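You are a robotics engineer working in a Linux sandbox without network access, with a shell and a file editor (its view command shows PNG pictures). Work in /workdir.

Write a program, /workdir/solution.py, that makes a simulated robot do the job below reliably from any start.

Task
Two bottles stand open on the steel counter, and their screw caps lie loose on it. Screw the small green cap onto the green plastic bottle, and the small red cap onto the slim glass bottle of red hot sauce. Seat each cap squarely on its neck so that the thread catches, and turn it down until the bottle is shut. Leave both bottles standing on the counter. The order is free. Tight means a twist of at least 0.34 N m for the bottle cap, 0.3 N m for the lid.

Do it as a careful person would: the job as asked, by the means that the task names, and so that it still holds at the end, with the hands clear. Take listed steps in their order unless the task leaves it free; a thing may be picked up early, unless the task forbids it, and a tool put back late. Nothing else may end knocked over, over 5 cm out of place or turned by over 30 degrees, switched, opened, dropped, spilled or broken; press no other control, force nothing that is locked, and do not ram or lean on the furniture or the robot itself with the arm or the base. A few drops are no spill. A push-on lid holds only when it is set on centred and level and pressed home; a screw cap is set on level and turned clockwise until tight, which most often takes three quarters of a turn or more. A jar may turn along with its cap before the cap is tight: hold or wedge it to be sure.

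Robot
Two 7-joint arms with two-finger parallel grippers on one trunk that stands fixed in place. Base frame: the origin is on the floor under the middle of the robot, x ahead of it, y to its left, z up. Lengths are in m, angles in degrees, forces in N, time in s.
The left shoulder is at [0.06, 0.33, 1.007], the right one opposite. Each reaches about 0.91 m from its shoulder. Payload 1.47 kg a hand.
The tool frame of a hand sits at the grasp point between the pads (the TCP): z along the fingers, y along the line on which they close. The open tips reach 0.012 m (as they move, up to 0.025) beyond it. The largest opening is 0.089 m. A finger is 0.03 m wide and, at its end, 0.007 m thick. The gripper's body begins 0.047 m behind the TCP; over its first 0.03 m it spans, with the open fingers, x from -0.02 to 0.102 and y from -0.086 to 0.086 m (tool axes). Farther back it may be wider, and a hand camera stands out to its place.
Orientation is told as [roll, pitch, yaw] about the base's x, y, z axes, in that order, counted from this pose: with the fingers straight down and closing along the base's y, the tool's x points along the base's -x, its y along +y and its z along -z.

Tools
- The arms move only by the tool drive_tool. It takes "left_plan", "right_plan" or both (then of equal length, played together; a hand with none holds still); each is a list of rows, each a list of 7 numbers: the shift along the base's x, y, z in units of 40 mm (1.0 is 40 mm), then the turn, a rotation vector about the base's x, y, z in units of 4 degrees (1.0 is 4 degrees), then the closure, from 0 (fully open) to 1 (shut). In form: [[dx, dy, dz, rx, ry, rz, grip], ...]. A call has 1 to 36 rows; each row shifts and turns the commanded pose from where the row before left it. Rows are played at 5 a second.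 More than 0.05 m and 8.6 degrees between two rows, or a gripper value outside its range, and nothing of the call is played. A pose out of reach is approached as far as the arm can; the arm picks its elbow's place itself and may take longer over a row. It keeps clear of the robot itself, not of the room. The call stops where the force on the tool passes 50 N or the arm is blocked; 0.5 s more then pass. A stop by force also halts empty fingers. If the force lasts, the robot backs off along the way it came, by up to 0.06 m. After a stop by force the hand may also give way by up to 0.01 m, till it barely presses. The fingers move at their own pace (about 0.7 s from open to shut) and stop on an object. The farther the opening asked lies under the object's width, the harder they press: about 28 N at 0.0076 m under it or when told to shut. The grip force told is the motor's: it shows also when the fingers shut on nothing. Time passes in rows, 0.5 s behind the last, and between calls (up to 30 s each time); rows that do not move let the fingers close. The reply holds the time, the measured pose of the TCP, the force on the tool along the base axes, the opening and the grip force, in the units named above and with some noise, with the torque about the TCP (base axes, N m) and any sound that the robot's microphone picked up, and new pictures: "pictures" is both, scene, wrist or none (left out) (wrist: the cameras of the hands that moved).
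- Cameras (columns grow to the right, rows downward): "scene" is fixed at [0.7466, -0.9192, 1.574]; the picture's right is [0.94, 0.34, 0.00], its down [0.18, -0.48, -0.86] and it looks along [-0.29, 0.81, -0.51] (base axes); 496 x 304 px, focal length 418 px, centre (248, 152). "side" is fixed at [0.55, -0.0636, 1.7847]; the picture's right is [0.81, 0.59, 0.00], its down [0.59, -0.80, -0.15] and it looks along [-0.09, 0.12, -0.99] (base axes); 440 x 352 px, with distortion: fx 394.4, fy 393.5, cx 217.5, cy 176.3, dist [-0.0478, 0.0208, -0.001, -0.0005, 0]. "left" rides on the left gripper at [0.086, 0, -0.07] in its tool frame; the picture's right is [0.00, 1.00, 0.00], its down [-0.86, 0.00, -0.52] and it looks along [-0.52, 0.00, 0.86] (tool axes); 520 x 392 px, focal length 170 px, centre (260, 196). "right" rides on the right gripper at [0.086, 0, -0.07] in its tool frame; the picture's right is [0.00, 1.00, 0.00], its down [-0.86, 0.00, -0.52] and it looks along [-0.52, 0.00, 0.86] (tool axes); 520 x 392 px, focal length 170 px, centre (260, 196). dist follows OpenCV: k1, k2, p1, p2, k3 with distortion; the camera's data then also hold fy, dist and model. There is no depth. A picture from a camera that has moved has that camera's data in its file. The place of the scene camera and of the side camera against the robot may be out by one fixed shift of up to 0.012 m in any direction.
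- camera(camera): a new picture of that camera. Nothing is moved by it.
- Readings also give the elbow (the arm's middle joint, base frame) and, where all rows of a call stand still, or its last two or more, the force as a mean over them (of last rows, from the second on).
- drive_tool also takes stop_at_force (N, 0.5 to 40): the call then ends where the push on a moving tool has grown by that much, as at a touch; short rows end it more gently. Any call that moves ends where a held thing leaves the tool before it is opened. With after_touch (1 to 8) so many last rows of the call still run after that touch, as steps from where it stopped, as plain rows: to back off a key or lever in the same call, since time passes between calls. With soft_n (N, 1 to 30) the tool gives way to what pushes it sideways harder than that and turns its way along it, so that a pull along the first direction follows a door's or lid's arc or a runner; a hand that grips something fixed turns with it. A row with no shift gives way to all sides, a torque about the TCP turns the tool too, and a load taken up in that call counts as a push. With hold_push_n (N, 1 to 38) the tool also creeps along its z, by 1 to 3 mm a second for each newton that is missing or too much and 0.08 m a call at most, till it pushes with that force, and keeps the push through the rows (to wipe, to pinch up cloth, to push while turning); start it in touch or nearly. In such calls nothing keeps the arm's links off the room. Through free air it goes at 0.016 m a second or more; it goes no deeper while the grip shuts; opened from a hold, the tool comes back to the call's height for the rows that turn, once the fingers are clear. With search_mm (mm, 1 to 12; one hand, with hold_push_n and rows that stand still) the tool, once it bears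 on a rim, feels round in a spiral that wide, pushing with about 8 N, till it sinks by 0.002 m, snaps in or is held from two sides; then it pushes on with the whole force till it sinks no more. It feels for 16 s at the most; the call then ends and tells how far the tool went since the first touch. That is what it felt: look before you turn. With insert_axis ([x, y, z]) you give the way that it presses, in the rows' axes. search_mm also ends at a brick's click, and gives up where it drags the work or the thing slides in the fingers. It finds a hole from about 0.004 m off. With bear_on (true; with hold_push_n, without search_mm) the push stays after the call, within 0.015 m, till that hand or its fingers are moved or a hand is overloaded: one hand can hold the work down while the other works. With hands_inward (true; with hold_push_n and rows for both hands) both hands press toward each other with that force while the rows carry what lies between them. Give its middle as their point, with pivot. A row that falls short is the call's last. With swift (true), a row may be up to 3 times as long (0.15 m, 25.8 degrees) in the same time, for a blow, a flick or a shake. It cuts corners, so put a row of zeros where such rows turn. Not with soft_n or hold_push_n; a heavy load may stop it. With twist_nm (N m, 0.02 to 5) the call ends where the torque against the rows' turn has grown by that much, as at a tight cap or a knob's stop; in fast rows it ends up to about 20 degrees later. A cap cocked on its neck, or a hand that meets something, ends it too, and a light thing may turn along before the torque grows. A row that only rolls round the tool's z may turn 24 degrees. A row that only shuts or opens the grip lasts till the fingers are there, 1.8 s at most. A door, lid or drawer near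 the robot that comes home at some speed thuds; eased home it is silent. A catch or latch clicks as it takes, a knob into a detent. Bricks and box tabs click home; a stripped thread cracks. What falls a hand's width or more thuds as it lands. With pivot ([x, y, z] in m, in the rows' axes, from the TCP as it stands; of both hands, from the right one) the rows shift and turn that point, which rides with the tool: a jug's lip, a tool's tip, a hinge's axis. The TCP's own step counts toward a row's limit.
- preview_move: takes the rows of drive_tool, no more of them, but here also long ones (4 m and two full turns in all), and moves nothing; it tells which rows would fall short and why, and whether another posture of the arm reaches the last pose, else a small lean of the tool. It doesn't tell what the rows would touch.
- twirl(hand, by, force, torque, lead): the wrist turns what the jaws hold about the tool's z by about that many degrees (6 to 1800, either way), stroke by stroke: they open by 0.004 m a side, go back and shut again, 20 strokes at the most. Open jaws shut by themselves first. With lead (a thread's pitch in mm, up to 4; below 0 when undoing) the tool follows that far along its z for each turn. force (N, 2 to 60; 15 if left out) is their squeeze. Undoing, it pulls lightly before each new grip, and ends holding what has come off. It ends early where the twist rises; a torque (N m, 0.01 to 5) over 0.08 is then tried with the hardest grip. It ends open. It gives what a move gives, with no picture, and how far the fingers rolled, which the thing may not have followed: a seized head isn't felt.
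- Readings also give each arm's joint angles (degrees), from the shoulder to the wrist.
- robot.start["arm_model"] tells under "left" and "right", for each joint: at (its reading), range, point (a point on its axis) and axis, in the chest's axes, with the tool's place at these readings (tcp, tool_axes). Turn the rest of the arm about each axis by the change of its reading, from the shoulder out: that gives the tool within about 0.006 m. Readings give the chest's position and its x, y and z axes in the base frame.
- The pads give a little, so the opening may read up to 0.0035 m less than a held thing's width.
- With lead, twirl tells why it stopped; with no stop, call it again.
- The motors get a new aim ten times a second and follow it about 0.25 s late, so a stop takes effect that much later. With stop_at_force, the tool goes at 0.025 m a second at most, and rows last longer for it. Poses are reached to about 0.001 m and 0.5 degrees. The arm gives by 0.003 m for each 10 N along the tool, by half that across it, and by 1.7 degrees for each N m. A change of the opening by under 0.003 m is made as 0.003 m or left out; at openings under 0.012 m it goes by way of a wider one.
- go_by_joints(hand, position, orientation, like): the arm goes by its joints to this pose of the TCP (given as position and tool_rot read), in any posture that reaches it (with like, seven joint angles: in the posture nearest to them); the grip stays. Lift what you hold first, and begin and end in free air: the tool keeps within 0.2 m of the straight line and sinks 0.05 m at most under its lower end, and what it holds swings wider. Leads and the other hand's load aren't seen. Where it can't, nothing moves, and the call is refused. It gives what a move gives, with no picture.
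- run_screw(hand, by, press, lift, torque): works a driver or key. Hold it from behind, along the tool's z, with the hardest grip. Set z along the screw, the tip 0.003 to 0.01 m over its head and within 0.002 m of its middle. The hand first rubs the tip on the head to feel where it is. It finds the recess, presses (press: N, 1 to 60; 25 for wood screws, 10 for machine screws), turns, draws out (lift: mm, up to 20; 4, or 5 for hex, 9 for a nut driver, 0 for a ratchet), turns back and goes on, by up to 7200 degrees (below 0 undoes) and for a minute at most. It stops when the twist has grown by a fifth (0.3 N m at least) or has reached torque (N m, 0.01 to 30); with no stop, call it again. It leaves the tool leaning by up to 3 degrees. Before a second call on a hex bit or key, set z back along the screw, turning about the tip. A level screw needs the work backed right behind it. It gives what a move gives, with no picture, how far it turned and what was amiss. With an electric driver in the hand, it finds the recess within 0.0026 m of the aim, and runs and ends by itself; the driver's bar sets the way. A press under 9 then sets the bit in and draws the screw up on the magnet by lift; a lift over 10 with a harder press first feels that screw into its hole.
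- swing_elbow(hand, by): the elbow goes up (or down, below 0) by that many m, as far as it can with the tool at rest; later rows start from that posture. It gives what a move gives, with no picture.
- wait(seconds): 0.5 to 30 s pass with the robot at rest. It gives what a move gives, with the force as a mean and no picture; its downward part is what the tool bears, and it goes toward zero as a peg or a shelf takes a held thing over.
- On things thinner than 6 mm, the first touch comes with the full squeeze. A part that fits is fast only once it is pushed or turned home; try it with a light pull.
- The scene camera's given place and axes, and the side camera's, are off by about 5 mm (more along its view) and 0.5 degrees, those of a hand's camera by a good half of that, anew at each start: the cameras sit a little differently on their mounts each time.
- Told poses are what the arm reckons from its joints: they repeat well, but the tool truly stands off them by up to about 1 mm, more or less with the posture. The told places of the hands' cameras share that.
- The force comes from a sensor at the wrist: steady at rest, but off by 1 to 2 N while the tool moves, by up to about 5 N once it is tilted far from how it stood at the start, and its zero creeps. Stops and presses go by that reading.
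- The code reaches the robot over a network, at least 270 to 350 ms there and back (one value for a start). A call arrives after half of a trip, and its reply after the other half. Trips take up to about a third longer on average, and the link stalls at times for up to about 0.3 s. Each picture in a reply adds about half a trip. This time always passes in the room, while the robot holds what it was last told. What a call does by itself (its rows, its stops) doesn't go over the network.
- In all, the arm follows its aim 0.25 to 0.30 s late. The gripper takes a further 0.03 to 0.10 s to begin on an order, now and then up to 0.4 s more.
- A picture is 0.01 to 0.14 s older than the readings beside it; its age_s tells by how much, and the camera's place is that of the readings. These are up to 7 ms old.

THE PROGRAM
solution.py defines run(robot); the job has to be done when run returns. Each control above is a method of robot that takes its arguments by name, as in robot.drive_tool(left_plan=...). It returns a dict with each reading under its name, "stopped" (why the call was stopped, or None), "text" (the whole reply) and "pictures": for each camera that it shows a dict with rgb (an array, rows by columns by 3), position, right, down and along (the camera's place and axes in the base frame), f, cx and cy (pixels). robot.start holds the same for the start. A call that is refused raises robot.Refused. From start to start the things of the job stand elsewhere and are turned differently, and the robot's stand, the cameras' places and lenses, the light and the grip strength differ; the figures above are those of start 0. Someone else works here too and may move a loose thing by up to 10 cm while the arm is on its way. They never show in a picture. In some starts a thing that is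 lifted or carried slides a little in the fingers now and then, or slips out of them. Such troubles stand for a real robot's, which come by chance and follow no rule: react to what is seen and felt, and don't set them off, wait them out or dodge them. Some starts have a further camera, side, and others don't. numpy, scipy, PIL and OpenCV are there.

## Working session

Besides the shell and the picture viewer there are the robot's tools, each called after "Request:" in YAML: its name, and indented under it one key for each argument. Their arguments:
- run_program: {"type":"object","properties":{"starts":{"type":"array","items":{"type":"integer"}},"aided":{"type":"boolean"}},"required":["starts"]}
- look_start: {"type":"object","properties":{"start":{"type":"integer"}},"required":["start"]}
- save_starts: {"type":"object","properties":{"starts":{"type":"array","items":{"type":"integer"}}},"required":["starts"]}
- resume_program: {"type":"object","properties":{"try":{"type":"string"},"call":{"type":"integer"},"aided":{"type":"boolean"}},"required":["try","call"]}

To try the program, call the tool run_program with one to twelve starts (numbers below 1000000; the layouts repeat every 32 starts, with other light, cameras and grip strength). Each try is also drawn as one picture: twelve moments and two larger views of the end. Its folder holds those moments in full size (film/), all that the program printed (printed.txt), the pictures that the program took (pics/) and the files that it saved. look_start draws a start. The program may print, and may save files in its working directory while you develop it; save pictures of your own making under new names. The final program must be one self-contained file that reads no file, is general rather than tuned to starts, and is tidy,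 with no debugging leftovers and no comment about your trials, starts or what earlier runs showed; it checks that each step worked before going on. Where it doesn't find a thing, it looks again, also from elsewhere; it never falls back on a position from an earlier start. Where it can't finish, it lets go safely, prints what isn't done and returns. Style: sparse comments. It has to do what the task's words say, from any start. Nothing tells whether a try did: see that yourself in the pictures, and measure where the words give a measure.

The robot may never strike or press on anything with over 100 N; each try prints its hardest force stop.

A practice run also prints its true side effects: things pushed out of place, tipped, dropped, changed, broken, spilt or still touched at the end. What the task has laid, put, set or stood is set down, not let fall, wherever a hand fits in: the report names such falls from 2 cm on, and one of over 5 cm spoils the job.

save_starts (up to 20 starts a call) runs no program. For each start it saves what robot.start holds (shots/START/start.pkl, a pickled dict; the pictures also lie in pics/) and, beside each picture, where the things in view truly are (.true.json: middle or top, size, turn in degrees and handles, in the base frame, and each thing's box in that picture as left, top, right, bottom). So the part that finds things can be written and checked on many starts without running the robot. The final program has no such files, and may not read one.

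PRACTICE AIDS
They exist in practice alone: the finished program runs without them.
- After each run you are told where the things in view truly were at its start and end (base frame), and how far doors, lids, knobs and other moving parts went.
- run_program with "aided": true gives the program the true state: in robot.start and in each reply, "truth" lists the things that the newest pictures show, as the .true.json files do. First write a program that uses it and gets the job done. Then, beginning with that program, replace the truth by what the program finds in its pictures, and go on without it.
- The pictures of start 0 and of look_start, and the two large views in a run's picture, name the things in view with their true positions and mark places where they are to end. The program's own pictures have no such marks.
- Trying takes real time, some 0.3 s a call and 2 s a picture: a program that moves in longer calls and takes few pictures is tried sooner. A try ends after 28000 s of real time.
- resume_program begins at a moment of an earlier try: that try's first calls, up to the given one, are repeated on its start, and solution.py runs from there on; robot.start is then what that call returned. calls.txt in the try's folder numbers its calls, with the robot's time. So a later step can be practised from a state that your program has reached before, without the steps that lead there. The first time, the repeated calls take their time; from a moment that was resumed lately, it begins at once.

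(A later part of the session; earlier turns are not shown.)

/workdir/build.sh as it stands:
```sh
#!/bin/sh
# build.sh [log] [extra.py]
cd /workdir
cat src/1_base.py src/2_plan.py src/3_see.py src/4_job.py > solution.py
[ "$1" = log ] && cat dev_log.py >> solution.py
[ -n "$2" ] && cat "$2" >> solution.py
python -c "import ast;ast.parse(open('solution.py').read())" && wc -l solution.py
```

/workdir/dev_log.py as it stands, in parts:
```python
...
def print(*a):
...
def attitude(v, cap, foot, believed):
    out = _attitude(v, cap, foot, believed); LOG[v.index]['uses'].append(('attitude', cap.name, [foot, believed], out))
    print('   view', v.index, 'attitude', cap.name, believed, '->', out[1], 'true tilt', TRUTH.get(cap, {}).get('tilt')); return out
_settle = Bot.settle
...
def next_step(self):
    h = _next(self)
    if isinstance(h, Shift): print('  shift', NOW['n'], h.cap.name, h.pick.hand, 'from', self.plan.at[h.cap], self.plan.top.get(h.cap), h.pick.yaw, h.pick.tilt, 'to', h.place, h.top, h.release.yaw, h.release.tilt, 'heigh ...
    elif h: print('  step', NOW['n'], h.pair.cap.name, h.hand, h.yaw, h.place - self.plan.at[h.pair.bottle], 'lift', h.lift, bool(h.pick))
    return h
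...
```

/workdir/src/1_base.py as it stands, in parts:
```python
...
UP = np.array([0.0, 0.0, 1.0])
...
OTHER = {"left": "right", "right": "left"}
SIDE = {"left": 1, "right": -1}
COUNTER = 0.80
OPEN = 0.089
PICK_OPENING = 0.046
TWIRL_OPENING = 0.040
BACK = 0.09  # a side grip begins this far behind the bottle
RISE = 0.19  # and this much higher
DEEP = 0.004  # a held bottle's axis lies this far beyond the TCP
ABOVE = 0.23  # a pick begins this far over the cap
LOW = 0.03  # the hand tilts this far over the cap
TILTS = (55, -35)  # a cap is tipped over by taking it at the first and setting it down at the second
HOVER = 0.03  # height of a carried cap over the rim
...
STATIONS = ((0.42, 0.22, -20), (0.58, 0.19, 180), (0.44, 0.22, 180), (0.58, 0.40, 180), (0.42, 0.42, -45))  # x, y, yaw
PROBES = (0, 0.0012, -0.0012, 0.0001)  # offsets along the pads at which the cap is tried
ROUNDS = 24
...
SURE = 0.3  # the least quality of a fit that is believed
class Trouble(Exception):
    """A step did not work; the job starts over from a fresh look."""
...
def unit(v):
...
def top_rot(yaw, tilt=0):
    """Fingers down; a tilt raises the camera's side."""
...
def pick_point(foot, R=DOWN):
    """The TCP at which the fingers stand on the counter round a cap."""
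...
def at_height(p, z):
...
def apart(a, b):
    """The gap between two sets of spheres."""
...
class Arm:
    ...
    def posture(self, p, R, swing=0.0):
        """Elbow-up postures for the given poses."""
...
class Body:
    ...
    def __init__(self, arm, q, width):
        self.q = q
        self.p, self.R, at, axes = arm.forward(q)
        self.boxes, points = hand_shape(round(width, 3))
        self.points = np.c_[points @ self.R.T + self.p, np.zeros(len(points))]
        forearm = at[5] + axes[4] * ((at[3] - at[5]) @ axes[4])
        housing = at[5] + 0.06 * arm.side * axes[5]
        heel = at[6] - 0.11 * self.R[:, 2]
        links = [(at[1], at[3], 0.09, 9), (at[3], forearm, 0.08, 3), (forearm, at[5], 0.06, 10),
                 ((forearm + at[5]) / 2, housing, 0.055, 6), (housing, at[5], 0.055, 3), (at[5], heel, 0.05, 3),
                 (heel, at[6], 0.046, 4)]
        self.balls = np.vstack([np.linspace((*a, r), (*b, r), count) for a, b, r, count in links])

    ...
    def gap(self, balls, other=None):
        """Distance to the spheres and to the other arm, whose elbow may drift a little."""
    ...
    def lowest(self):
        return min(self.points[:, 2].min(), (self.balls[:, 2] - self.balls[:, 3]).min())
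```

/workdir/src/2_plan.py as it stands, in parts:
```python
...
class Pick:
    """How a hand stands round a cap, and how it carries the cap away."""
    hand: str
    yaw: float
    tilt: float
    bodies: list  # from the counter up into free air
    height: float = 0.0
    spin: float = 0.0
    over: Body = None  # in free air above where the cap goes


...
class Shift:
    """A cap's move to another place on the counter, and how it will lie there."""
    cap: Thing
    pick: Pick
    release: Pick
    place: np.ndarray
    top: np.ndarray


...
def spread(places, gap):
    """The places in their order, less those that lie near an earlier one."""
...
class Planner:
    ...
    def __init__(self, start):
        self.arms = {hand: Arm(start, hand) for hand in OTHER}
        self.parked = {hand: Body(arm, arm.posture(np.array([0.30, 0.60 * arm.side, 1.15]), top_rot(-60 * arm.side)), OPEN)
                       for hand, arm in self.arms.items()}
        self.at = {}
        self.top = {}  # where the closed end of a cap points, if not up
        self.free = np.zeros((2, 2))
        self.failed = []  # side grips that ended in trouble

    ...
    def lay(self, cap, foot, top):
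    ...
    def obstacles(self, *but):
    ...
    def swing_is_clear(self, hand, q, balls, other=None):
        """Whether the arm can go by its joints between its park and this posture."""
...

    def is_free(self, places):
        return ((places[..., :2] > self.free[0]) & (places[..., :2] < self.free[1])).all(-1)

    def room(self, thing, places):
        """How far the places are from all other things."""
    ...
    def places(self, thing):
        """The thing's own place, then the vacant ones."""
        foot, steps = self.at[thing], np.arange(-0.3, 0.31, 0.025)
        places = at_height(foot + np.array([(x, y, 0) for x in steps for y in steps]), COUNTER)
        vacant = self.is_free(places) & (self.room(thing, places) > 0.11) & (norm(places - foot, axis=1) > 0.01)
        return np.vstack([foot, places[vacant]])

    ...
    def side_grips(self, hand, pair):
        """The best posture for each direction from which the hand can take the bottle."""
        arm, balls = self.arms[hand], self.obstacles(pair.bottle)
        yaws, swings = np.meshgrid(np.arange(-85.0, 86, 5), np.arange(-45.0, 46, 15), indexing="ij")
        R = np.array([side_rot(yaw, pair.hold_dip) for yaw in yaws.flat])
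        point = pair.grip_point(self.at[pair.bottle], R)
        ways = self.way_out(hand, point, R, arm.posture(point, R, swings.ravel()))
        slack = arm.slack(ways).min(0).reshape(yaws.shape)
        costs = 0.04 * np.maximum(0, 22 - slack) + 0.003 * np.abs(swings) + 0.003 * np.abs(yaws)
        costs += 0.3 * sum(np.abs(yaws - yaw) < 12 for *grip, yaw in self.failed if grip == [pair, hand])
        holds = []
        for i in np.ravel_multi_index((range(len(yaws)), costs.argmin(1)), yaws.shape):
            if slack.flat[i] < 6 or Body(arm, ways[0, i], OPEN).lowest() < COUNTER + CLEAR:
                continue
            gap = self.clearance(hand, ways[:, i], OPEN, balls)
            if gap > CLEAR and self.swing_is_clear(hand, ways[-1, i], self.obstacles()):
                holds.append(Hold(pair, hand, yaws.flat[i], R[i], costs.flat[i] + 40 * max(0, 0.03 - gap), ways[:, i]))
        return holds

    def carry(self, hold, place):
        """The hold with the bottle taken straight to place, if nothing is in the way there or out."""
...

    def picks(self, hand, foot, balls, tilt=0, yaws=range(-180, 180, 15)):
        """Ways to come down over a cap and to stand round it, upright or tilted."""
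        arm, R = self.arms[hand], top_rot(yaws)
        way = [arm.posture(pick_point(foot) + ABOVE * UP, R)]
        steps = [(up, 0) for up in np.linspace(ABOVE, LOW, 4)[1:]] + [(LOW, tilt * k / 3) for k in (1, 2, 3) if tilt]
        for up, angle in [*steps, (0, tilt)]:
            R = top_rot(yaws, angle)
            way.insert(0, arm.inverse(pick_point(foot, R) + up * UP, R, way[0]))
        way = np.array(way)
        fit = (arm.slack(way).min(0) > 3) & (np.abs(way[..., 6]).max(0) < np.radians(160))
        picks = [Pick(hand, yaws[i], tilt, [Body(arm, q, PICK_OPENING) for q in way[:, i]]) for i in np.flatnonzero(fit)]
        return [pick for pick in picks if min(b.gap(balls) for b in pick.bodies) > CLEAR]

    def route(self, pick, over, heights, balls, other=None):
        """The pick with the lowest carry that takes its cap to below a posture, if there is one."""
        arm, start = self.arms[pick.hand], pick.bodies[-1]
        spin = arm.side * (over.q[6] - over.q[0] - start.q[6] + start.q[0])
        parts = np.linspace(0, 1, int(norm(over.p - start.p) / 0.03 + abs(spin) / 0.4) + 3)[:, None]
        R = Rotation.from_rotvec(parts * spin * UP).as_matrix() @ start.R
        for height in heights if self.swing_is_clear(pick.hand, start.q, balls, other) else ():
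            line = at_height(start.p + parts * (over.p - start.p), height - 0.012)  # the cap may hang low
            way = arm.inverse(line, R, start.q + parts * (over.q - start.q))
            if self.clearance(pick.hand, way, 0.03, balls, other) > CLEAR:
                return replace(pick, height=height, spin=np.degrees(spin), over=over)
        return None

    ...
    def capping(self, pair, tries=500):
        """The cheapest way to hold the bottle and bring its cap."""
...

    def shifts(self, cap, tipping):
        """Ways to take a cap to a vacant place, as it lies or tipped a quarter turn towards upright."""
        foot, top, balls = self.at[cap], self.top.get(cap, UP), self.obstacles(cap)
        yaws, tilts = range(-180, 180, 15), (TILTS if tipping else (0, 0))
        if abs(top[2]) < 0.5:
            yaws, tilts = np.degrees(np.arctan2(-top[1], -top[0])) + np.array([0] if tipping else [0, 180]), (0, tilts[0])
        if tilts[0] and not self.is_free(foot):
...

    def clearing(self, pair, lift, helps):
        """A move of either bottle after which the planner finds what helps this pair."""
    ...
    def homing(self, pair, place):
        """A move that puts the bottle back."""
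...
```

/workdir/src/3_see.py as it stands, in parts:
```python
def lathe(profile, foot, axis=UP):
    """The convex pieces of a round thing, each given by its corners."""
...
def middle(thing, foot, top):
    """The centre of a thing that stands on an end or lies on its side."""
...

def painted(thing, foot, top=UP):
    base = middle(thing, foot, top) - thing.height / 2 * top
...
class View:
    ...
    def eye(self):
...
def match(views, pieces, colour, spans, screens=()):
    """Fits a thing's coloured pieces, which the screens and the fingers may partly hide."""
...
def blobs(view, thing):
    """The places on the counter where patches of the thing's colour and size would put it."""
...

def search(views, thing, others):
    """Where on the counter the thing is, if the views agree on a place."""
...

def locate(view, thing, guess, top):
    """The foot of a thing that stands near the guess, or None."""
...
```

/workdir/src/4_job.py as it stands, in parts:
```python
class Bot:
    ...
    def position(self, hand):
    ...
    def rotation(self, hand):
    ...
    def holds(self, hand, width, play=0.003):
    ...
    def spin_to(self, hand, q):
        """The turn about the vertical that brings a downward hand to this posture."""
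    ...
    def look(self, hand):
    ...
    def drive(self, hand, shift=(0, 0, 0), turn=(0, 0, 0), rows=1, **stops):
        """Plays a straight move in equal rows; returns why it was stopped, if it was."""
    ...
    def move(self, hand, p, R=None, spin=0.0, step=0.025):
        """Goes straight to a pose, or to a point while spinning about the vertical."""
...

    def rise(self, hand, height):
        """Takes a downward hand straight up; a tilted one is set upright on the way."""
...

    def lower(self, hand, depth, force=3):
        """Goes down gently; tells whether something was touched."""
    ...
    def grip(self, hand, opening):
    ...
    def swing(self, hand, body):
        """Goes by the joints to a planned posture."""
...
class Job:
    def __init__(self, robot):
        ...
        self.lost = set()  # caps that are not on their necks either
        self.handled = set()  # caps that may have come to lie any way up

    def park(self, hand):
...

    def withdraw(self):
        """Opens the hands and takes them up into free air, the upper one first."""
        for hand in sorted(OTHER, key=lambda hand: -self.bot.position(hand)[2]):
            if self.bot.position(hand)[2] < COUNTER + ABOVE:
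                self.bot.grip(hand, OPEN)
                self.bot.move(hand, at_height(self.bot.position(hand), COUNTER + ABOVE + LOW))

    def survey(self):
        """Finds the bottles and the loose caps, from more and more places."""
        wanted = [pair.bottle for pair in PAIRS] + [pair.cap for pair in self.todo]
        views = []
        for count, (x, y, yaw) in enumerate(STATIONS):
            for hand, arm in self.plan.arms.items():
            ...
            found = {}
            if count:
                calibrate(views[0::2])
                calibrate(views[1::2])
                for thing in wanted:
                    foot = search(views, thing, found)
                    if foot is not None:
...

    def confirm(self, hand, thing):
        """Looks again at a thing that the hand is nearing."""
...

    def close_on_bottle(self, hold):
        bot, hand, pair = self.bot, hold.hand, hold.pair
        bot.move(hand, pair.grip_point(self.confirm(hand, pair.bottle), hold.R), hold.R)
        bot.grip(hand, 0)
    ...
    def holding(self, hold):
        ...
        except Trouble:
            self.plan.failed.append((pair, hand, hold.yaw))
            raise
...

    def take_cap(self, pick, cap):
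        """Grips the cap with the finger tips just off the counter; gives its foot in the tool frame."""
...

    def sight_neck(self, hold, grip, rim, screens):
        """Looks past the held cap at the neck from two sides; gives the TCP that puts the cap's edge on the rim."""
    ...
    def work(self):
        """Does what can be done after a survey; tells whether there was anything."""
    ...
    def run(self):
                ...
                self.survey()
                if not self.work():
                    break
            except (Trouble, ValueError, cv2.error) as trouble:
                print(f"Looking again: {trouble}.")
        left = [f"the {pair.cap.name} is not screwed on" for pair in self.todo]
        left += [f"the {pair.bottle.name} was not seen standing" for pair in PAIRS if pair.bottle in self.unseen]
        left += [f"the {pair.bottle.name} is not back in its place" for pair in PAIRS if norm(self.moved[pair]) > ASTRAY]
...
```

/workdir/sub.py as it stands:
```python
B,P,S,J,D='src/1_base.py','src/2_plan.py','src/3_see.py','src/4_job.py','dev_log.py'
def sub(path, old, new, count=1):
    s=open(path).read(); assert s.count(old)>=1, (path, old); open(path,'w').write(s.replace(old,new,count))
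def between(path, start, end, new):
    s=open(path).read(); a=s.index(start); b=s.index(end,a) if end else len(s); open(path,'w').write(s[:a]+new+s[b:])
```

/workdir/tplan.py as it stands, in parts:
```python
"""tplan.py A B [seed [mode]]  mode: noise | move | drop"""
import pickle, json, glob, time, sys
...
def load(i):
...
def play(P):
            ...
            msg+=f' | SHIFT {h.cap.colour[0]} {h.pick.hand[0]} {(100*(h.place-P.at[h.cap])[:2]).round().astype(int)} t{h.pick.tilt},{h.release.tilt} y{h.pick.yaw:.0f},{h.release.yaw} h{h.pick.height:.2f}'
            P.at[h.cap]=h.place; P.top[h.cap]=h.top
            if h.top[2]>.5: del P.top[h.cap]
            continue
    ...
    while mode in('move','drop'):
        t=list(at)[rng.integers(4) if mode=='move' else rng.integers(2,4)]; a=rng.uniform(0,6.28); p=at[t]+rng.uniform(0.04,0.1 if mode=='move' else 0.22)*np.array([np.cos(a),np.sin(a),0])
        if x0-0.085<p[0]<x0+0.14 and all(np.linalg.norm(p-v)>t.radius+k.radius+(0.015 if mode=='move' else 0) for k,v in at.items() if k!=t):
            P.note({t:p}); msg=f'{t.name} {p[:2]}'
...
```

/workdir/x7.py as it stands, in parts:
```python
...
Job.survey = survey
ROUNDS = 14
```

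View /workdir/start0/pics/000_side.png

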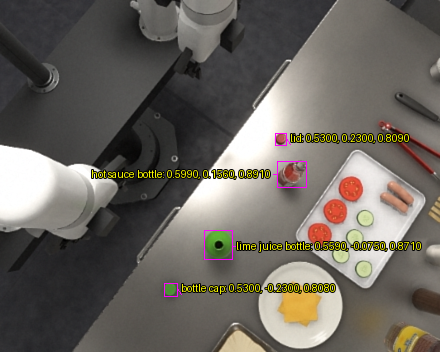

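```bash
cd /workdir && mkdir -p bak/v4 && cp src/* bak/v4/ && cat > e1.py <<'EOF'
from sub import *
sub(B,'''TILTS = (55, -35)''','''LEAN = 35  # a hand that leans so far reaches farther, and in under a rim
TILTS = (55, -35)''')
sub(B,"and in under a rim","and up to a tray's rim")
sub(B,'''        links = [(at[1], at[3], 0.09, 9), (at[3], forearm, 0.08, 3), (forearm, at[5], 0.06, 10),
                 ((forearm + at[5]) / 2, housing, 0.055, 6), (housing, at[5], 0.055, 3), (at[5], heel, 0.05, 3),
                 (heel, at[6], 0.046, 4)]''','''        links = [(at[1], at[1], 0.12, 1), (at[1], at[3], 0.09, 9), (at[3], forearm, 0.08, 3), (forearm, at[5], 0.06, 10),
                 ((forearm + at[5]) / 2, housing, 0.055, 6), (housing, at[5], 0.055, 3), (at[5], heel, 0.05, 3),
                 (heel, at[6], 0.046, 4)]''')
sub(B,"(self.balls[:, 2] - self.balls[:, 3]).min())","(self.balls[1:, 2] - self.balls[1:, 3]).min())")
sub(P,'''    tilt: float
    bodies''','''    lean: float  # its tilt on the way down and up
    tilt: float  # and at the counter
    bodies''')
sub(P,'''    """A cap's move to another place on the counter, and how it will lie there."""
    cap: Thing
    pick: Pick
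    release: Pick
    place: np.ndarray
    top: np.ndarray
''','''    """A cap's move to another place on the counter."""
    cap: Thing
    pick: Pick
    release: Pick
    place: np.ndarray

    def turned(self, top):
        return top_rot(self.release.yaw, self.release.tilt) @ top_rot(self.pick.yaw, self.pick.tilt).T @ top
''')
sub(P,'''self.failed = []  # side grips that ended in trouble''','''self.failed = []  # grips that ended in trouble, as (thing, its place, hand, yaw)''')
sub(P,'''    def is_free(self, places):
        return ((places[..., :2] > self.free[0]) & (places[..., :2] < self.free[1])).all(-1)
''','''    def outside(self, places):
        """How far the places lie beyond the bare stretch."""
        return norm(places[..., :2] - np.clip(places[..., :2], *self.free), axis=-1)

    def fail(self, thing, hand, yaw):
        self.failed.append((thing, self.at[thing], hand, yaw))

    def failures(self, thing, hand, yaws, within):
        """How often grips like these have failed on the thing where it now is."""
        return sum(np.cos(np.radians(yaws - yaw)) > np.cos(np.radians(within)) for t, foot, h, yaw in self.failed
                   if t == thing and hand in (h, None) and norm(foot - self.at[thing]) < 0.02)
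''')
sub(P,"vacant = self.is_free(places) &","vacant = (self.outside(places) == 0) &")
sub(P,"        costs += 0.3 * sum(np.abs(yaws - yaw) < 12 for *grip, yaw in self.failed if grip == [pair, hand])\n","        costs += 0.3 * self.failures(pair.bottle, hand, yaws, 12)\n")
between(P,"    def picks(","        for up, angle in",'''    def picks(self, hand, foot, balls, lean=0, tilt=0, yaws=YAWS):
        """Ways to come down over a cap and to stand round it."""
        arm, R = self.arms[hand], top_rot(yaws, lean)
        way = [arm.posture(pick_point(foot, R) + ABOVE * UP, R)]
        steps = [(up, lean) for up in np.linspace(ABOVE, LOW, 4)[1:]]
        steps += [(LOW, angle) for angle in np.linspace(lean, tilt, 4)[1:] if tilt != lean]
''')
sub(P,"Pick(hand, yaws[i], tilt,","Pick(hand, yaws[i], lean, tilt,")
sub(B,"PROBES =","YAWS = np.arange(-180, 180, 15)\nPROBES =")
sub(P,'''        spin = arm.side * (over.q[6] - over.q[0] - start.q[6] + start.q[0])
''','''        spin = Rotation.from_matrix(over.R @ start.R.T).as_rotvec()[2]
        spin += 2 * np.pi * np.round((arm.side * (over.q[6] - over.q[0] - start.q[6] + start.q[0]) - spin) / (2 * np.pi))
''')
between(P,"    def shifts(","    def clearing(",'''    def unease(self, cap, pick):
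        """The cost of a pick: for a cramped arm, for fingers near other things or out among the dishes."""
        low = pick.bodies[0]
        slack = self.arms[pick.hand].slack(np.array([body.q for body in pick.bodies])).min()
        fingers = self.outside(low.p + np.outer((-0.035, 0.035), low.R[:, 1])).max()
        return (fingers / 0.02 + self.outside(low.p - 0.1 * low.R[:, 2]) / 0.06
                - min(40, slack) / 40 - min(0.04, low.gap(self.obstacles(cap))) / 0.02)

    def moves(self, cap, lean, tilts, yaws):
        """Ways to take a cap to a vacant place, with the hand at the given tilts at both ends."""
        foot, top, balls = self.at[cap], self.top.get(cap, UP), self.obstacles(cap)
        places = self.places(cap)[1:]
        costs = norm(places - foot, axis=1) + 2 * np.abs(places[:, 0] - self.cap_line) - 2 * np.minimum(self.room(cap, places), 0.2)
        drops = np.array([ABOVE - (2 * LOW if self.outside(foot) else LOW), 0.09, 0])
        picks = {hand: [(self.unease(cap, p) + self.failures(cap, hand, p.yaw, 25) + 2 * np.abs(np.prod((top @ top_rot(p.yaw))[:2])), p)
                        for p in self.picks(hand, foot, balls, lean, tilts[0], yaws)] for hand in OTHER}
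        hands = sorted(filter(picks.get, OTHER), key=lambda hand: min(cost for cost, _ in picks[hand]))
        for place, hand in product(spread(places[np.argsort(costs)], 0.07), hands):
            releases = [(self.unease(cap, p), p) for p in self.picks(hand, place, balls, lean, tilts[1])]
            ways = [(a + b + 0.15 * abs(pick.bodies[-1].q[6] - release.bodies[-1].q[6]), pick, release)
                    for (a, pick), (b, release) in product(picks[hand], releases)]
            for _, pick, release in sorted(ways, key=lambda way: way[0])[:6]:
                over = release.bodies[-1]
                pick = self.route(pick, over, over.p[2] - drops, balls)
                if pick and self.swing_is_clear(hand, over.q, balls):
                    yield Shift(cap, pick, release, place)
                    break

    def tipping(self, cap):
        """A move that tips a cap a quarter turn towards upright."""
        top = self.top[cap]
        if top[2] < -0.5:
            return next(self.moves(cap, 0, TILTS, YAWS), None)
        return next(self.moves(cap, 0, (0, TILTS[0]), np.degrees([np.arctan2(-top[1], -top[0])])), None)

    def advance(self, pair, tries=500):
        """Caps the bottle, or tips its cap if that does not lie upright; a cap out among the dishes is fetched first."""
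        cap = pair.cap
        if self.outside(self.at[cap]) and (cap in self.top or any(self.failures(cap, hand, 0, 181) for hand in OTHER)):
            return None
        return self.tipping(cap) if cap in self.top else self.capping(pair, tries)

    def imagine(self, thing, place, top=UP):
        ahead = copy(self)
        ahead.at, ahead.top = dict(self.at), dict(self.top)
        ahead.lay(thing, place, top)
        return ahead

    def fetching(self, pair):
        """A move of the cap after which the work on this pair can advance, or that at least brings it in."""
        cap, stray = pair.cap, self.outside(self.at[pair.cap]) > 0
        leans = (LEAN, 0) if stray else (0, LEAN)
        shifts = list(islice((shift for lean in leans for shift in self.moves(cap, lean, (lean, lean), YAWS)), 8))
        useful = (shift for shift in shifts
                  if self.imagine(cap, shift.place, shift.turned(self.top.get(cap, UP))).advance(pair, tries=150))
        return next(useful, shifts[0] if shifts and stray else None)

''')
sub(P,"hand in (h, None) and","h == hand and")
sub(P,'''        return sum(np.cos(np.radians(yaws - yaw)) > np.cos(np.radians(within)) for t, foot, h, yaw in self.failed''','''        return sum(np.abs((yaws - yaw + 180) % 360 - 180) < within for t, foot, h, yaw in self.failed''')

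sub(S,'''def painted(''','''def axes_of(step):
    """The upright axis, and level ones so many degrees apart."""
    return [UP] + [np.array([np.cos(a), np.sin(a), 0]) for a in np.radians(range(0, 180, step))]


def painted(''')
between(S,"def search(","def locate(",'''def search(views, thing, others, axes):
    """Where on the counter the thing is, if the views agree on a place."""
    screens = [piece for other, foot in others.items() for piece in lathe(other.profile, foot)]
    found = [(0.0, None)]
    for foot, axis in product(spread(np.vstack([blobs(view, thing) for view in views]), 0.01), axes):
        shift, quality = match(views, painted(thing, foot, axis), thing.colour, thing.radius * np.eye(3)[:2], screens)
        pieces = painted(thing, foot + shift, axis)
        weight, agreement, tint = np.transpose([view.likeness(pieces, thing.colour, screens) for view in views])
        likeness = weight @ agreement / (weight.sum() + 0.5) * min(1, 5 * tint.max())
        if likeness > thing.plain + 0.03 * (1 - axis[2]) and quality > SURE:
            found.append((likeness * quality, foot + shift))
    return max(found, key=lambda pair: pair[0])[1]


def hollowness(view, cap, centre, end):
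    """Above 0 if this end of a cap is much darker inside than at its edge; 0 if it is turned away."""
    face = centre + cap.height / 2 * end
    if unit(view.eye - face) @ end < 0.4:
        return 0.0
    ring = lathe(((0, cap.radius),) * 2, 0 * face, end)[0]
    edge, inside = (-view.tint("dark", face + np.multiply.outer(radii, ring)) for radii in ((0.85, 0.9), np.arange(0.2, 0.7, 0.05)))
    return np.log(np.median(edge) / np.percentile(inside, 20)) - 0.25 - 0.2 * end[2]


def attitude(views, cap, foot, clue):
    """Where a cap that is seen from close by lies, and the clue to where its closed end points, with these views added."""
    fits = [(*match(views, painted(cap, foot, axis), cap.colour, 0.009 * np.eye(3)[:2]), axis) for axis in axes_of(12)]
    shift, _, axis = max(fits, key=lambda found: found[1])
    centre = middle(cap, foot + shift, axis)
    seen = sum(hollowness(view, cap, centre, -axis) - hollowness(view, cap, centre, axis) for view in views)
    return foot + shift, (clue @ axis + seen + 0.001) * axis


''')

between(J,"    def rise(","    def lower(",'''    def rise(self, hand, height, lean):
        """Takes a downward hand straight up, and sets it to the given tilt on the way."""
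        _, tilt, yaw = self.now[hand + "_tool_rot"]
        if abs(tilt - lean) > 5:
            self.move(hand, self.position(hand) + LOW * UP, step=0.012)
            self.move(hand, self.position(hand), top_rot(yaw, lean))
        self.move(hand, at_height(self.position(hand), height), step=0.018)

''')
sub(J,'''        self.handled = set()  # caps that may have come to lie any way up
''','''        self.handled = {}  # caps that may have come to lie any way up, with what was seen of that
        self.setbacks = 0  # rounds in a row that ended in trouble
''')
between(J,"    def withdraw(","    def survey(",'''    def withdraw(self):
        """Opens the hands and takes them up into free air, the upper one first; a hindered one edges to its side."""
        bot = self.bot
        for hand in sorted(OTHER, key=lambda hand: -bot.position(hand)[2]):
            for aside in (0, 0.03):
                if bot.position(hand)[2] < COUNTER + ABOVE:
                    bot.grip(hand, OPEN)
                    bot.drive(hand, (0, aside * SIDE[hand], COUNTER + ABOVE + LOW - bot.position(hand)[2]), rows=12)
            if bot.position(hand)[2] < COUNTER + ABOVE:
                raise Trouble(f"the {hand} hand cannot rise")

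''')
sub(J,'''            if count:
                calibrate''','''            if count >= min(1 + self.setbacks, len(STATIONS) - 1):
                calibrate''')
sub(J,"search(views, thing, found)","search(views, thing, found, axes_of(45) if thing in self.handled else [UP])")
between(J,"    def confirm(","    def close_on_bottle(",'''    def confirm(self, view, thing):
        """Checks in a new view that a thing is still in its place."""
        foot = locate(view, thing, self.plan.at[thing], self.plan.top.get(thing, UP))
        if foot is None or norm(foot - self.plan.at[thing]) > 0.01:
            raise Trouble(f"the {thing.name} is no longer where it was")
        self.plan.at[thing] = foot
        return foot

    def has_turned(self, views, cap):
        """Notes from close views which way up a cap lies; tells whether that is news."""
        believed = self.plan.top.get(cap, UP)
        foot, self.handled[cap] = attitude(views, cap, self.plan.at[cap], self.handled[cap] + 0.02 * believed)
        self.plan.lay(cap, foot, unit(self.handled[cap]))
        return unit(self.handled[cap]) @ believed < 0.9

''')
sub(J,"self.confirm(hand, pair.bottle)","self.confirm(bot.look(hand), pair.bottle)",2)
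sub(J,"self.plan.failed.append((pair, hand, hold.yaw))","self.plan.fail(pair.bottle, hand, hold.yaw)")
between(J,"    def take_cap(","    def sight_neck(",'''    def take_cap(self, pick, cap, anyhow=False):
        """Grips the cap with the finger tips just off the counter; gives its foot in the tool frame."""
        bot, hand, leaning, R = self.bot, pick.hand, top_rot(pick.yaw, pick.lean), top_rot(pick.yaw, pick.tilt)
        bot.grip(hand, PICK_OPENING)
        bot.move(hand, pick_point(self.plan.at[cap], leaning) + 0.12 * UP, leaning)
        far = bot.look(hand)
        bot.move(hand, pick_point(self.confirm(far, cap), leaning) + LOW * UP, leaning)
        near = bot.look(hand)
        if cap in self.handled and self.has_turned([far, near], cap) and not anyhow:
            raise Trouble(f"the {cap.name} has turned over")
        point = pick_point(self.confirm(near, cap), R)
        bot.move(hand, point + LOW * UP, R)
        self.handled[cap] = np.zeros(3)
        if not bot.lower(hand, LOW + 0.007) or bot.position(hand)[2] > point[2] + 0.012:
            self.plan.fail(cap, hand, pick.yaw)
            raise Trouble(f"the fingers did not find the counter round the {cap.name}")
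        height = bot.position(hand)[2] + 0.0012
        if not anyhow and cap not in self.plan.top:
            point = self.confirm(bot.look(hand), cap)
        bot.move(hand, at_height(point, height), R)
        bot.grip(hand, 0)
        if not (bot.holds(hand, *ANY_WAY) if anyhow else bot.holds(hand, 2 * cap.radius)):
            self.plan.fail(cap, hand, pick.yaw)
            raise Trouble(f"the {cap.name} is not between the fingers")
        self.lifted = True
        return (self.plan.at[cap] - bot.position(hand)) @ bot.rotation(hand) * (1, 0, 1)

    def carry_cap(self, pick, goal, spin):
        self.bot.rise(pick.hand, pick.height, pick.lean)
        self.bot.move(pick.hand, at_height(pick_point(goal, top_rot(pick.yaw + spin, pick.lean)), pick.height), spin=spin)

    def set_down(self, release, place):
        """Lowers the held cap until it or the fingers meet the counter."""
        for tilt in (release.lean, release.tilt):
            R = top_rot(release.yaw, tilt)
            self.bot.move(release.hand, pick_point(place, R) + LOW * UP, R, step=0.018)
        self.bot.lower(release.hand, LOW + 0.004)

    @contextmanager
    def reaching(self, pick, body, cap):
        """Swings the hand in; afterwards lays back a cap that is still held, lets go and withdraws."""
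        bot, hand = self.bot, pick.hand
        bot.swing(hand, body)
        try:
            yield
        except Exception:
            if bot.holds(hand, *ANY_WAY) and bot.position(hand)[2] > pick.bodies[0].p[2] + 0.012:
                self.carry_cap(pick, self.plan.at[cap], bot.spin_to(hand, pick.bodies[-1].q))
                self.set_down(pick, self.plan.at[cap])
            raise
        finally:
            bot.grip(hand, PICK_OPENING)
            bot.rise(hand, max(pick.over.p[2], pick.bodies[-1].p[2]), pick.lean)
            bot.grip(hand, OPEN)
            self.park(hand)

    def shift_cap(self, shift):
        pick, cap = shift.pick, shift.cap
        with self.reaching(pick, pick.bodies[-1], cap):
            self.take_cap(pick, cap, anyhow=pick.tilt == shift.release.tilt)
            self.carry_cap(pick, shift.place, pick.spin)
            self.set_down(shift.release, shift.place)
            self.plan.lay(cap, shift.place, shift.turned(self.plan.top.get(cap, UP)))

''')
sub(J,"        self.lifted = True\n","")
sub(B,"TWIRL_OPENING = 0.040\n","TWIRL_OPENING = 0.040\nANY_WAY = (0.024, 0.011)  # the middle and the play of the widths at which a cap can be held\n")
sub(J,'''                if not self.work():
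                    break
            except (Trouble, ValueError, cv2.error) as trouble:
''','''                if not self.work():
                    break
                self.setbacks = 0
            except (Trouble, ValueError, cv2.error) as trouble:
                self.setbacks += 1
''')
sub(D,"print('   view', v.index, 'attitude', cap.name, believed, '->', out[1]","print('   view', v[-1].index, 'attitude', cap.name, believed, '->', out[1]")
sub(D,"LOG[v.index]['uses'].append(('attitude'","LOG[v[-1].index]['uses'].append(('attitude'")
sub(D,"h.pick.yaw, h.pick.tilt, 'to', h.place, h.top,","h.pick.yaw, h.pick.lean, h.pick.tilt, 'to', h.place,")
sub('tplan.py',"P.at[h.cap]=h.place; P.top[h.cap]=h.top\n            if h.top[2]>.5: del P.top[h.cap]","P.lay(h.cap,h.place,h.turned(P.top.get(h.cap,UP)))")
sub('tplan.py',"if x0-0.085<p[0]<x0+0.14","if x0-0.085<p[0]<x0+(0.14 if mode=='move' else 0.22)")
sub('tplan.py',"0.1 if mode=='move' else 0.22)*","0.1 if mode=='move' else 0.28)*")
EOF
python e1.py && ./build.sh && export OMP_NUM_THREADS=1 && (timeout 550 python tplan.py 0 16 > /tmp/p0.txt 2>&1 & timeout 550 python tplan.py 16 32 > /tmp/p1.txt 2>&1; wait); cat /tmp/p0.txt /tmp/p1.txt | cut -c1-200
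```

```text
1231 solution.py
0   | g l y-5 c0.3 | r r y10 c1.0 sh[-2 -7] 3.3s
1   | g l y20 c0.1 | r r y5 c0.6 sh[ 0 -2] 0.8s
2   | g l y0 c0.3 | r r y15 c0.9 sh[ 0 -5] 0.8s
3   | r r y-35 c0.2 | g l y-85 c0.3 0.9s
4   | r r y-10 c0.4 | r r y-10 c0.1 sh[ 0 -2] CLEARING | g l y-75 c1.2 sh[-10  -5] 7.0s
5   | g l y0 c0.3 | r r y10 c1.0 sh[-2 -7] 4.1s
6   | r r y-30 c0.2 | g l y-85 c0.3 0.9s
7   | r r y-25 c0.7 sh[-5  0] | g l y-20 c1.2 sh[ 0 -5] 2.8s
8   | g l y45 c0.6 | g r y85 c0.3 sh[  0 -17] CLEARING | r r y10 c0.9 sh[ 0 -2] | NO HOME!!! 3.2s
9   | r r y5 c0.1 | g l y5 c0.6 1.2s
10   | r r y-15 c0.7 sh[-5  0] | g l y-20 c0.8 sh[0 5] 1.5s
11   | r r y75 c0.9 sh[0 5] | g l y-30 c1.8 sh[-10  10] 3.6s
12   | g l y45 c0.1 | g r y0 c0.1 sh[  5 -10] CLEARING | r r y40 c1.5 sh[  0 -17] | home 6.8s
13   | r r y75 c0.9 sh[ 0 -5] | g l y-30 c1.2 sh[ 0 -7] 2.5s
14   | g l y45 c0.8 sh[-5 -2] | r r y45 c2.3 sh[ 0 10] 2.9s
15   | g l y5 c0.1 | g r y-40 c0.1 sh[  0 -22] CLEARING | r r y-25 c0.9 sh[-5  5] | home 4.5s
16   | r r y-10 c0.8 sh[-5  0] | g l y-70 c1.6 sh[-7 15] 1.4s
17   | g l y15 c0.1 | r r y25 c0.9 sh[ 0 -7] 0.8s
18   | g l y-5 c0.2 | SHIFT r l [  0 -12] t35,35 y-150,-180 h0.86 | r r y15 c0.5 18.0s
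19   | g l y45 c0.1 | g r y85 c0.4 sh[  0 -15] CLEARING | r r y30 c1.0 sh[ 0 -2] | home 2.6s
20   | g l y10 c0.1 | g r y-30 c0.1 sh[  0 -22] CLEARING | r r y-20 c0.6 sh[-2  0] | home 2.8s
21   | g l y-20 c0.9 sh[0 3] | r r y-10 c1.0 sh[-10   0] 5.1s
22   | r r y25 c0.6 | g l y20 c0.7 sh[-2  0] 1.5s
23   | g l y20 c0.1 | g r y-20 c0.1 sh[ 0 -2] CLEARING | r r y15 c2.2 sh[ -7 -15] 4.7s
24   | g l y35 c0.1 | g r y-5 c0.0 sh[ 0 -7] CLEARING | r r y10 c3.0 sh[ -2 -15] | home 4.0s
25   | g l y15 c0.7 sh[-5  0] | r r y20 c1.4 sh[-7 -7] 2.3s
26   | r r y-10 c0.0 | g l y-15 c0.5 1.0s
27   | r r y-15 c0.7 sh[-2  3] | r l y10 c0.0 sh[0 5] CLEARING | g l y-10 c3.2 sh[ 0 20] | home 4.3s
28   | g l y5 c0.2 | r r y5 c1.0 sh[-2 -7] 3.4s
29   | r r y0 c1.0 sh[  0 -10] | r l y40 c0.1 sh[ 0 20] CLEARING | g l y25 c0.6 sh[-2  0] | home 3.8s
30   | r r y-30 c0.1 | g l y-30 c2.0 sh[-2 -7] 2.3s
31   | r r y15 c0.5 | g l y35 c0.7 sh[-2  0] 1.6s
```

```bash
cd /workdir && sed -i 's/(at\[1\], at\[1\], 0.12, 1)/(at[1], at[1], 0.11, 1)/' src/1_base.py && export OMP_NUM_THREADS=1 && (timeout 550 python tplan.py 0 16 > /tmp/p0.txt 2>&1 & timeout 550 python tplan.py 16 32 > /tmp/p1.txt 2>&1; wait); cat /tmp/p0.txt /tmp/p1.txt | cut -c1-200 | grep -E "CLEAR|SHIFT|!!!"; for s in 1 2 3; do (timeout 280 python tplan.py 0 16 $s noise > /tmp/p0.txt 2>&1 & timeout 280 python tplan.py 16 32 $s noise > /tmp/p1.txt 2>&1; wait); echo seed $s; cat /tmp/p0.txt /tmp/p1.txt | cut -c1-200 | grep -E "SHIFT|!!!|HIGH"; done
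```

```text
4   | r r y-15 c0.4 | r r y-15 c0.0 sh[ 0 -2] CLEARING | g l y-75 c1.2 sh[-10  -5] 7.2s
8   | g l y45 c0.6 | g r y85 c0.3 sh[  0 -17] CLEARING | r r y10 c0.9 sh[ 0 -2] | NO HOME!!! 3.3s
12   | g l y45 c0.1 | g r y-5 c0.0 sh[  5 -10] CLEARING | r r y40 c1.5 sh[  0 -17] | home 7.1s
15   | g l y5 c0.1 | g r y-40 c0.1 sh[  0 -22] CLEARING | r r y-25 c0.9 sh[-5  5] | home 4.2s
18   | g l y-5 c0.2 | SHIFT r l [  0 -12] t35,35 y-150,-180 h0.86 | r r y10 c0.4 19.8s
19   | g l y45 c0.1 | g r y85 c0.4 sh[  0 -15] CLEARING | r r y15 c0.8 sh[ 0 -5] | home 2.9s
20   | g l y10 c0.1 | g r y-35 c0.1 sh[  0 -22] CLEARING | r r y-20 c0.6 sh[-2  0] | home 2.9s
23   | g l y20 c0.1 | g r y-20 c0.1 sh[ 0 -2] CLEARING | r r y15 c2.2 sh[ -7 -15] 4.8s
24   | g l y35 c0.1 | g r y-5 c0.0 sh[ 0 -7] CLEARING | r r y10 c2.7 sh[ -2 -15] | home 3.8s
27   | r r y-15 c0.7 sh[-2  3] | r l y10 c0.0 sh[0 5] CLEARING | g l y-10 c3.0 sh[ 0 20] | home 3.9s
29   | r r y-5 c0.9 sh[  0 -10] | r l y40 c0.1 sh[ 0 20] CLEARING | g l y25 c0.6 sh[-2  0] | home 3.6s
seed 1
18   | g l y0 c0.3 | SHIFT r l [  0 -12] t35,35 y-150,-180 h0.86 | r r y10 c0.4 19.0s
seed 2
18   | g l y0 c0.3 | r r y20 c0.1 sh[ 0 10] CLEARING | SHIFT r l [ 0 -5] t0,0 y-180,-180 h0.85 | r r y25 c0.7 | home 47.2s
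seed 3
18   | g l y-5 c0.3 | SHIFT r l [  0 -12] t35,35 y-75,-120 h0.86 | r r y10 c0.4 17.6s
```

```bash
cd /workdir && export OMP_NUM_THREADS=1 && sed -i 's/(at\[1\], at\[1\], 0.11, 1)/(at[1], at[1], 0.09, 1)/' src/1_base.py && python tplan.py 8 9 && python tplan.py 18 19; sed -i 's/(at\[1\], at\[1\], 0.09, 1)/(at[1], at[1], 0.105, 1)/' src/1_base.py && python tplan.py 8 9 && python tplan.py 18 19; python - <<'EOF'
from tplan import *
for i in (8,18): print({k.name:v for k,v in load(i)[1].items()})
EOF
```

```text
8   | g l y45 c0.6 | g r y85 c0.3 sh[  0 -17] CLEARING | r r y10 c0.9 sh[ 0 -2] | NO HOME!!! 3.0s
18   | g l y-5 c0.2 | r r y20 c1.9 sh[-2 10] 2.5s
8   | g l y45 c0.6 | g r y85 c0.3 sh[  0 -17] CLEARING | r r y10 c0.9 sh[ 0 -2] | NO HOME!!! 2.8s
18   | g l y-5 c0.2 | SHIFT r l [  0 -12] t35,35 y-150,-180 h0.86 | r r y10 c0.4 16.3s
{'green bottle': array([0.549, 0.029, 0.8  ]), 'hot sauce bottle': array([0.54 , 0.117, 0.8  ]), 'green cap': array([ 0.53, -0.23,  0.8 ]), 'red cap': array([0.53, 0.23, 0.8 ])}
{'green bottle': array([ 0.561, -0.123,  0.8  ]), 'hot sauce bottle': array([0.551, 0.244, 0.8  ]), 'green cap': array([ 0.53, -0.28,  0.8 ]), 'red cap': array([0.53, 0.18, 0.8 ])}
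```

```bash
cd /workdir && export OMP_NUM_THREADS=1 && sed -i 's/(at\[1\], at\[1\], 0.105, 1)/(at[1], at[1], 0.11, 1)/' src/1_base.py && python - <<'EOF'
from sub import *
between(P,"    def homing(",None,'''    def homing(self, pair, home):
        """A move that puts the bottle back, or as near to that as there is room."""
        holds = sorted((h for hand in OTHER for h in self.side_grips(hand, pair)), key=lambda h: h.cost)
        offsets = sorted(product((-0.02, 0, 0.02), (-0.02, 0, 0.02), (0,)), key=norm)
        return next(filter(None, (self.carry(hold, home + offset) for offset in offsets for hold in holds)), None)
''')
EOF
python tplan.py 8 9; (timeout 570 python tplan.py 0 16 4 drop > /tmp/p0.txt 2>&1 & timeout 570 python tplan.py 16 32 4 drop > /tmp/p1.txt 2>&1; wait); cat /tmp/p0.txt /tmp/p1.txt | cut -c1-330
```

```text
8   | g l y45 c0.6 | g r y85 c0.3 sh[  0 -17] CLEARING | r r y10 c0.9 sh[ 0 -2] | home 2.9s
0 red cap [0.558 0.142]  | g l y-5 c0.3 | r r y15 c1.6 sh[-2 18] 5.1s
1 green cap [ 0.695 -0.052] down  | r r y5 c0.6 sh[ 0 -2] | SHIFT g l [-15 -12] t35,35 y-165,-180 h0.89 | SHIFT g r [ 0 -2] t55,-35 y135,-45 h0.85 | SHIFT g r [ 0 -2] t0,55 y135,135 h0.85 | g l y40 c0.1 3.2s
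2 green cap [ 0.568 -0.114] side  | r r y10 c0.8 sh[ 0 -5] | g r y-45 c0.1 sh[ -2 -22] CLEARING | SHIFT g l [-5  0] t35,35 y-180,-165 h0.89 | SHIFT g r [0 3] t0,55 y82,135 h0.85 | g l y-35 c0.2 | home 6.6s
3 red cap [0.439 0.261] side  | SHIFT r l [3 0] t0,55 y115,105 h0.85 | r r y-40 c0.2 | g l y-85 c0.3 1.3s
4 red cap [0.497 0.238] side  | SHIFT r l [ 3 13] t0,55 y-82,-120 h0.85 | r r y-15 c0.1 | r r y-15 c0.0 sh[ 0 -2] CLEARING | g l y-75 c1.2 sh[-10  -5] 6.8s
5 green cap [ 0.511 -0.011]  | r r y10 c1.0 sh[-2 -7] | g l y5 c1.1 sh[ 0 -7] 5.1s
6 green cap [ 0.434 -0.486] side  | r r y-35 c0.2 | SHIFT g r [ 5 15] t35,35 y90,90 h0.89 | SHIFT g r [0 3] t0,55 y-154,135 h0.85 | g l y-85 c0.3 2.9s
7 red cap [0.577 0.191] down  | SHIFT r l [ 0 -2] t55,-35 y-150,30 h0.85 | SHIFT r l [ 0 -2] t0,55 y-150,-150 h0.85 | r r y-25 c0.8 sh[-5  3] | g l y-20 c1.3 sh[ 0 -5] 6.4s
8 green cap [ 0.635 -0.252]  | g l y50 c0.2 | g r y85 c0.3 sh[  0 -15] CLEARING | r r y0 c0.7 sh[ 0 -5] | home 3.4s
9 red cap [0.585 0.32 ] side  | g l y5 c0.6 | SHIFT r l [-5  0] t35,35 y150,90 h0.89 | SHIFT r l [0 3] t0,55 y-82,-60 h0.85 | r r y0 c0.0 3.5s
10 green cap [ 0.575 -0.541] side  | r r y-15 c0.7 sh[-5  0] | SHIFT g r [-5 15] t35,35 y90,60 h0.89 | SHIFT g r [3 0] t0,55 y-94,60 h0.85 | g l y-15 c0.1 4.8s
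11 green cap [ 0.706 -0.355] down  | r r y5 c1.1 sh[0 5] | SHIFT g r [-12  -2] t35,35 y-135,-105 h0.89 | SHIFT g r [0 3] t55,-35 y120,120 h0.85 | SHIFT g r [ 0 -2] t0,55 y-60,-75 h0.85 | g l y-30 c0.6 4.5s
12 red cap [0.587 0.104]  | g l y45 c0.1 | r r y40 c0.6 0.8s
13 green cap [ 0.541 -0.282] side  | r r y75 c0.9 sh[ 0 -5] | g l y-25 c0.1 sh[ 0 23] CLEARING | SHIFT g r [ 0 -2] t0,55 y-60,-60 h0.85 | g l y15 c0.1 | home 3.4s
14 green cap [ 0.691 -0.053] down  | g r y0 c0.0 sh[ 0 -7] CLEARING | r r y35 c1.4 sh[  0 -17] | SHIFT g r [-15  -7] t35,35 y-180,150 h0.89 | SHIFT g r [ 0 -2] t55,-35 y150,-30 h0.85 | SHIFT g r [ 0 -2] t0,55 y150,150 h0.85 | g l y30 c0.1 | home 9.5s
15 red cap [0.453 0.32 ]  | g l y5 c0.1 | g r y-40 c0.1 sh[  0 -22] CLEARING | r r y-25 c0.8 sh[-5  5] | home 5.1s
16 red cap [0.7   0.085] down  | g l y-70 c1.6 sh[-5 15] | SHIFT r l [-17  10] t35,35 y120,15 h0.89 | SHIFT r l [0 3] t55,-35 y30,-180 h0.85 | SHIFT r l [  0 -10] t0,0 y-180,-180 h0.85 | SHIFT r l [0 8] t0,55 y0,30 h0.85 | r r y-10 c0.8 sh[-5  0] 4.8s
17 green cap [ 0.539 -0.084]  | r r y25 c0.9 sh[ 0 -7] | g l y15 c1.0 sh[-2  5] 1.7s
18 green cap [ 0.646 -0.241] down  | SHIFT g r [-10  -7] t35,35 y-135,-105 h0.89 | SHIFT g r [ 0 -2] t55,-35 y-105,-75 h0.85 | SHIFT g r [ 0 -2] t0,55 y105,120 h0.85 | g l y0 c0.0 | SHIFT r l [  0 -10] t35,35 y-75,-120 h0.86 | r r y10 c0.8 36.3s
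19 red cap [0.54  0.213] down  | g l y45 c0.1 | SHIFT r l [-7 18] t35,35 y75,105 h0.89 | SHIFT r l [ 0 -2] t55,-35 y-135,-150 h0.85 | SHIFT r l [0 3] t0,55 y30,-135 h0.85 | g r y85 c0.4 sh[  0 -15] CLEARING | r r y15 c0.1 | home 3.9s
20 green cap [ 0.529 -0.143] side  | g r y-35 c0.1 sh[  0 -30] CLEARING | SHIFT g r [ 0 -5] t0,55 y-41,-45 h0.85 | r r y-20 c0.6 sh[-2  0] | g l y-35 c0.7 | home 3.4s
21 green cap [ 0.665 -0.34 ] side  | r r y-10 c1.0 sh[-10   0] | SHIFT g r [-12   0] t35,35 y-105,-45 h0.89 | SHIFT g r [ 0 -2] t0,55 y51,30 h0.85 | g l y0 c0.0 4.3s
22 red cap [0.463 0.402]  | r r y15 c0.1 | g l y20 c0.7 sh[-2  0] 1.3s
23 green cap [ 0.466 -0.337] side  | g r y-20 c0.1 sh[ 3 -2] CLEARING | r r y15 c2.2 sh[ -7 -15] | SHIFT g r [3 0] t35,35 y45,60 h0.89 | SHIFT g r [0 3] t0,55 y-131,45 h0.85 | g l y15 c0.0 | home 8.1s
24 green cap [ 0.452 -0.135] down  | g r y-5 c0.0 sh[ 5 -7] CLEARING | r r y20 c2.4 sh[  0 -15] | SHIFT g r [ 8 -5] t35,35 y-15,-30 h0.89 | SHIFT g r [ 0 -2] t55,-35 y-45,165 h0.85 | SHIFT g r [ 0 -2] t0,55 y-15,-30 h0.85 | g l y20 c0.1 | home 8.9s
25 green cap [ 0.462 -0.185] down  | r r y20 c1.3 sh[-7 -7] | SHIFT g r [8 0] t35,35 y-30,-30 h0.89 | SHIFT g r [ 0 -2] t55,-35 y-45,150 h0.85 | SHIFT g r [ 0 -2] t0,55 y-30,-45 h0.85 | g l y15 c0.7 sh[-5  0] 4.1s
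26 red cap [0.554 0.224] side  | g l y-10 c0.5 | SHIFT r l [-7 10] t35,35 y-135,-45 h0.89 | SHIFT r l [ 0 -2] t0,55 y55,45 h0.85 | r r y-10 c0.0 2.9s
27 green cap [ 0.641 -0.288]  | r r y-15 c0.7 sh[-2  3] | g l y-25 c1.0 sh[-5 -5] 1.8s
28 red cap [0.582 0.409] down  | g l y5 c0.3 | SHIFT r l [-5 -7] t35,35 y-90,-105 h0.89 | SHIFT r l [-2  0] t55,-35 y-120,150 h0.85 | SHIFT r l [3 0] t0,55 y-30,-120 h0.85 | r r y0 c0.0 2.5s
29 green cap [ 0.531 -0.391] down  | SHIFT g r [0 3] t55,-35 y105,150 h0.85 | SHIFT g r [ 0 -2] t0,55 y-30,105 h0.85 | r r y-5 c0.9 sh[  0 -10] | g l y55 c1.5 sh[ 0 -2] 1.6s
30 green cap [ 0.587 -0.222] side  | r r y-30 c0.1 | SHIFT g r [ -5 -20] t35,35 y135,-120 h1.06 | SHIFT g r [-2  0] t0,55 y158,-75 h0.96 | g l y-30 c0.6 2.0s
31 red cap [0.444 0.503]  | r r y10 c0.1 | g l y35 c0.7 sh[-2  0] 1.5s
```

```bash
cd /workdir && python - <<'EOF'
from sub import *
between(P,"    def advance(","    def imagine(",'''    def advance(self, pair, tries=500):
        """Caps the bottle, or tips its cap if that does not lie upright; among the dishes only an easy pick is made."""
        cap = pair.cap
        awkward = self.top.get(cap, UP)[2] < -0.5 or any(self.failures(cap, hand, 0, 181) for hand in OTHER)
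        if awkward and self.outside(self.at[cap]):
            return None
        return self.tipping(cap) if cap in self.top else self.capping(pair, tries)

''')
EOF
sed -i 's/ROUNDS = 14/ROUNDS = 18/' x7.py; ./build.sh log x7.py
```

```text
1333 solution.py
```

Request:
run_program:
  starts: [44]
  aided: true

```text
start 44: the program ran to its end; ended at 1548 s after 769 calls; force stops 0; side effects: none; picture: runs/033_start44/film.png
truly, at the start (base frame, m): lime juice bottle middle [0.474, 0.09, 0.871], turned -137.0 degrees; hot sauce bottle middle [0.465, 0.357, 0.891], turned -37.0 degrees
truly, at the end (base frame, m): lime juice bottle middle [0.473, 0.092, 0.871], turned -135.0 degrees; hot sauce bottle middle [0.468, 0.359, 0.891], turned -31.0 degrees; lid middle [0.468, 0.359, 0.977], turned -145.0 degrees
truly, parts that move: right counter drawer slides from 0 (shut) to 380 (open) mm: 0 at the start, 0 to 0 on the way, 0 at the end; left press lid turns from 0 (shut) to 42 (open) degrees: 17.5 at the start, 17.5 to 17.5 on the way, 17.5 at the end; left press dial turns from 0 (shut) to 240 (open) degrees: 0 at the start, 0 to 0 on the way, 0 at the end; left counter drawer slides from 0 (shut) to 380 (open) mm: 0 at the start, 0 to 0 on the way, 0 at the end; dial turns from 0 (shut) to 355 (open) degrees: 0 at the start, 0 to 0 on the way, 0 at the end
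Looking again: injected drop.
Looking again: the green cap has turned over.
Looking again: injected drop.
Looking again: the red cap has turned over.
```

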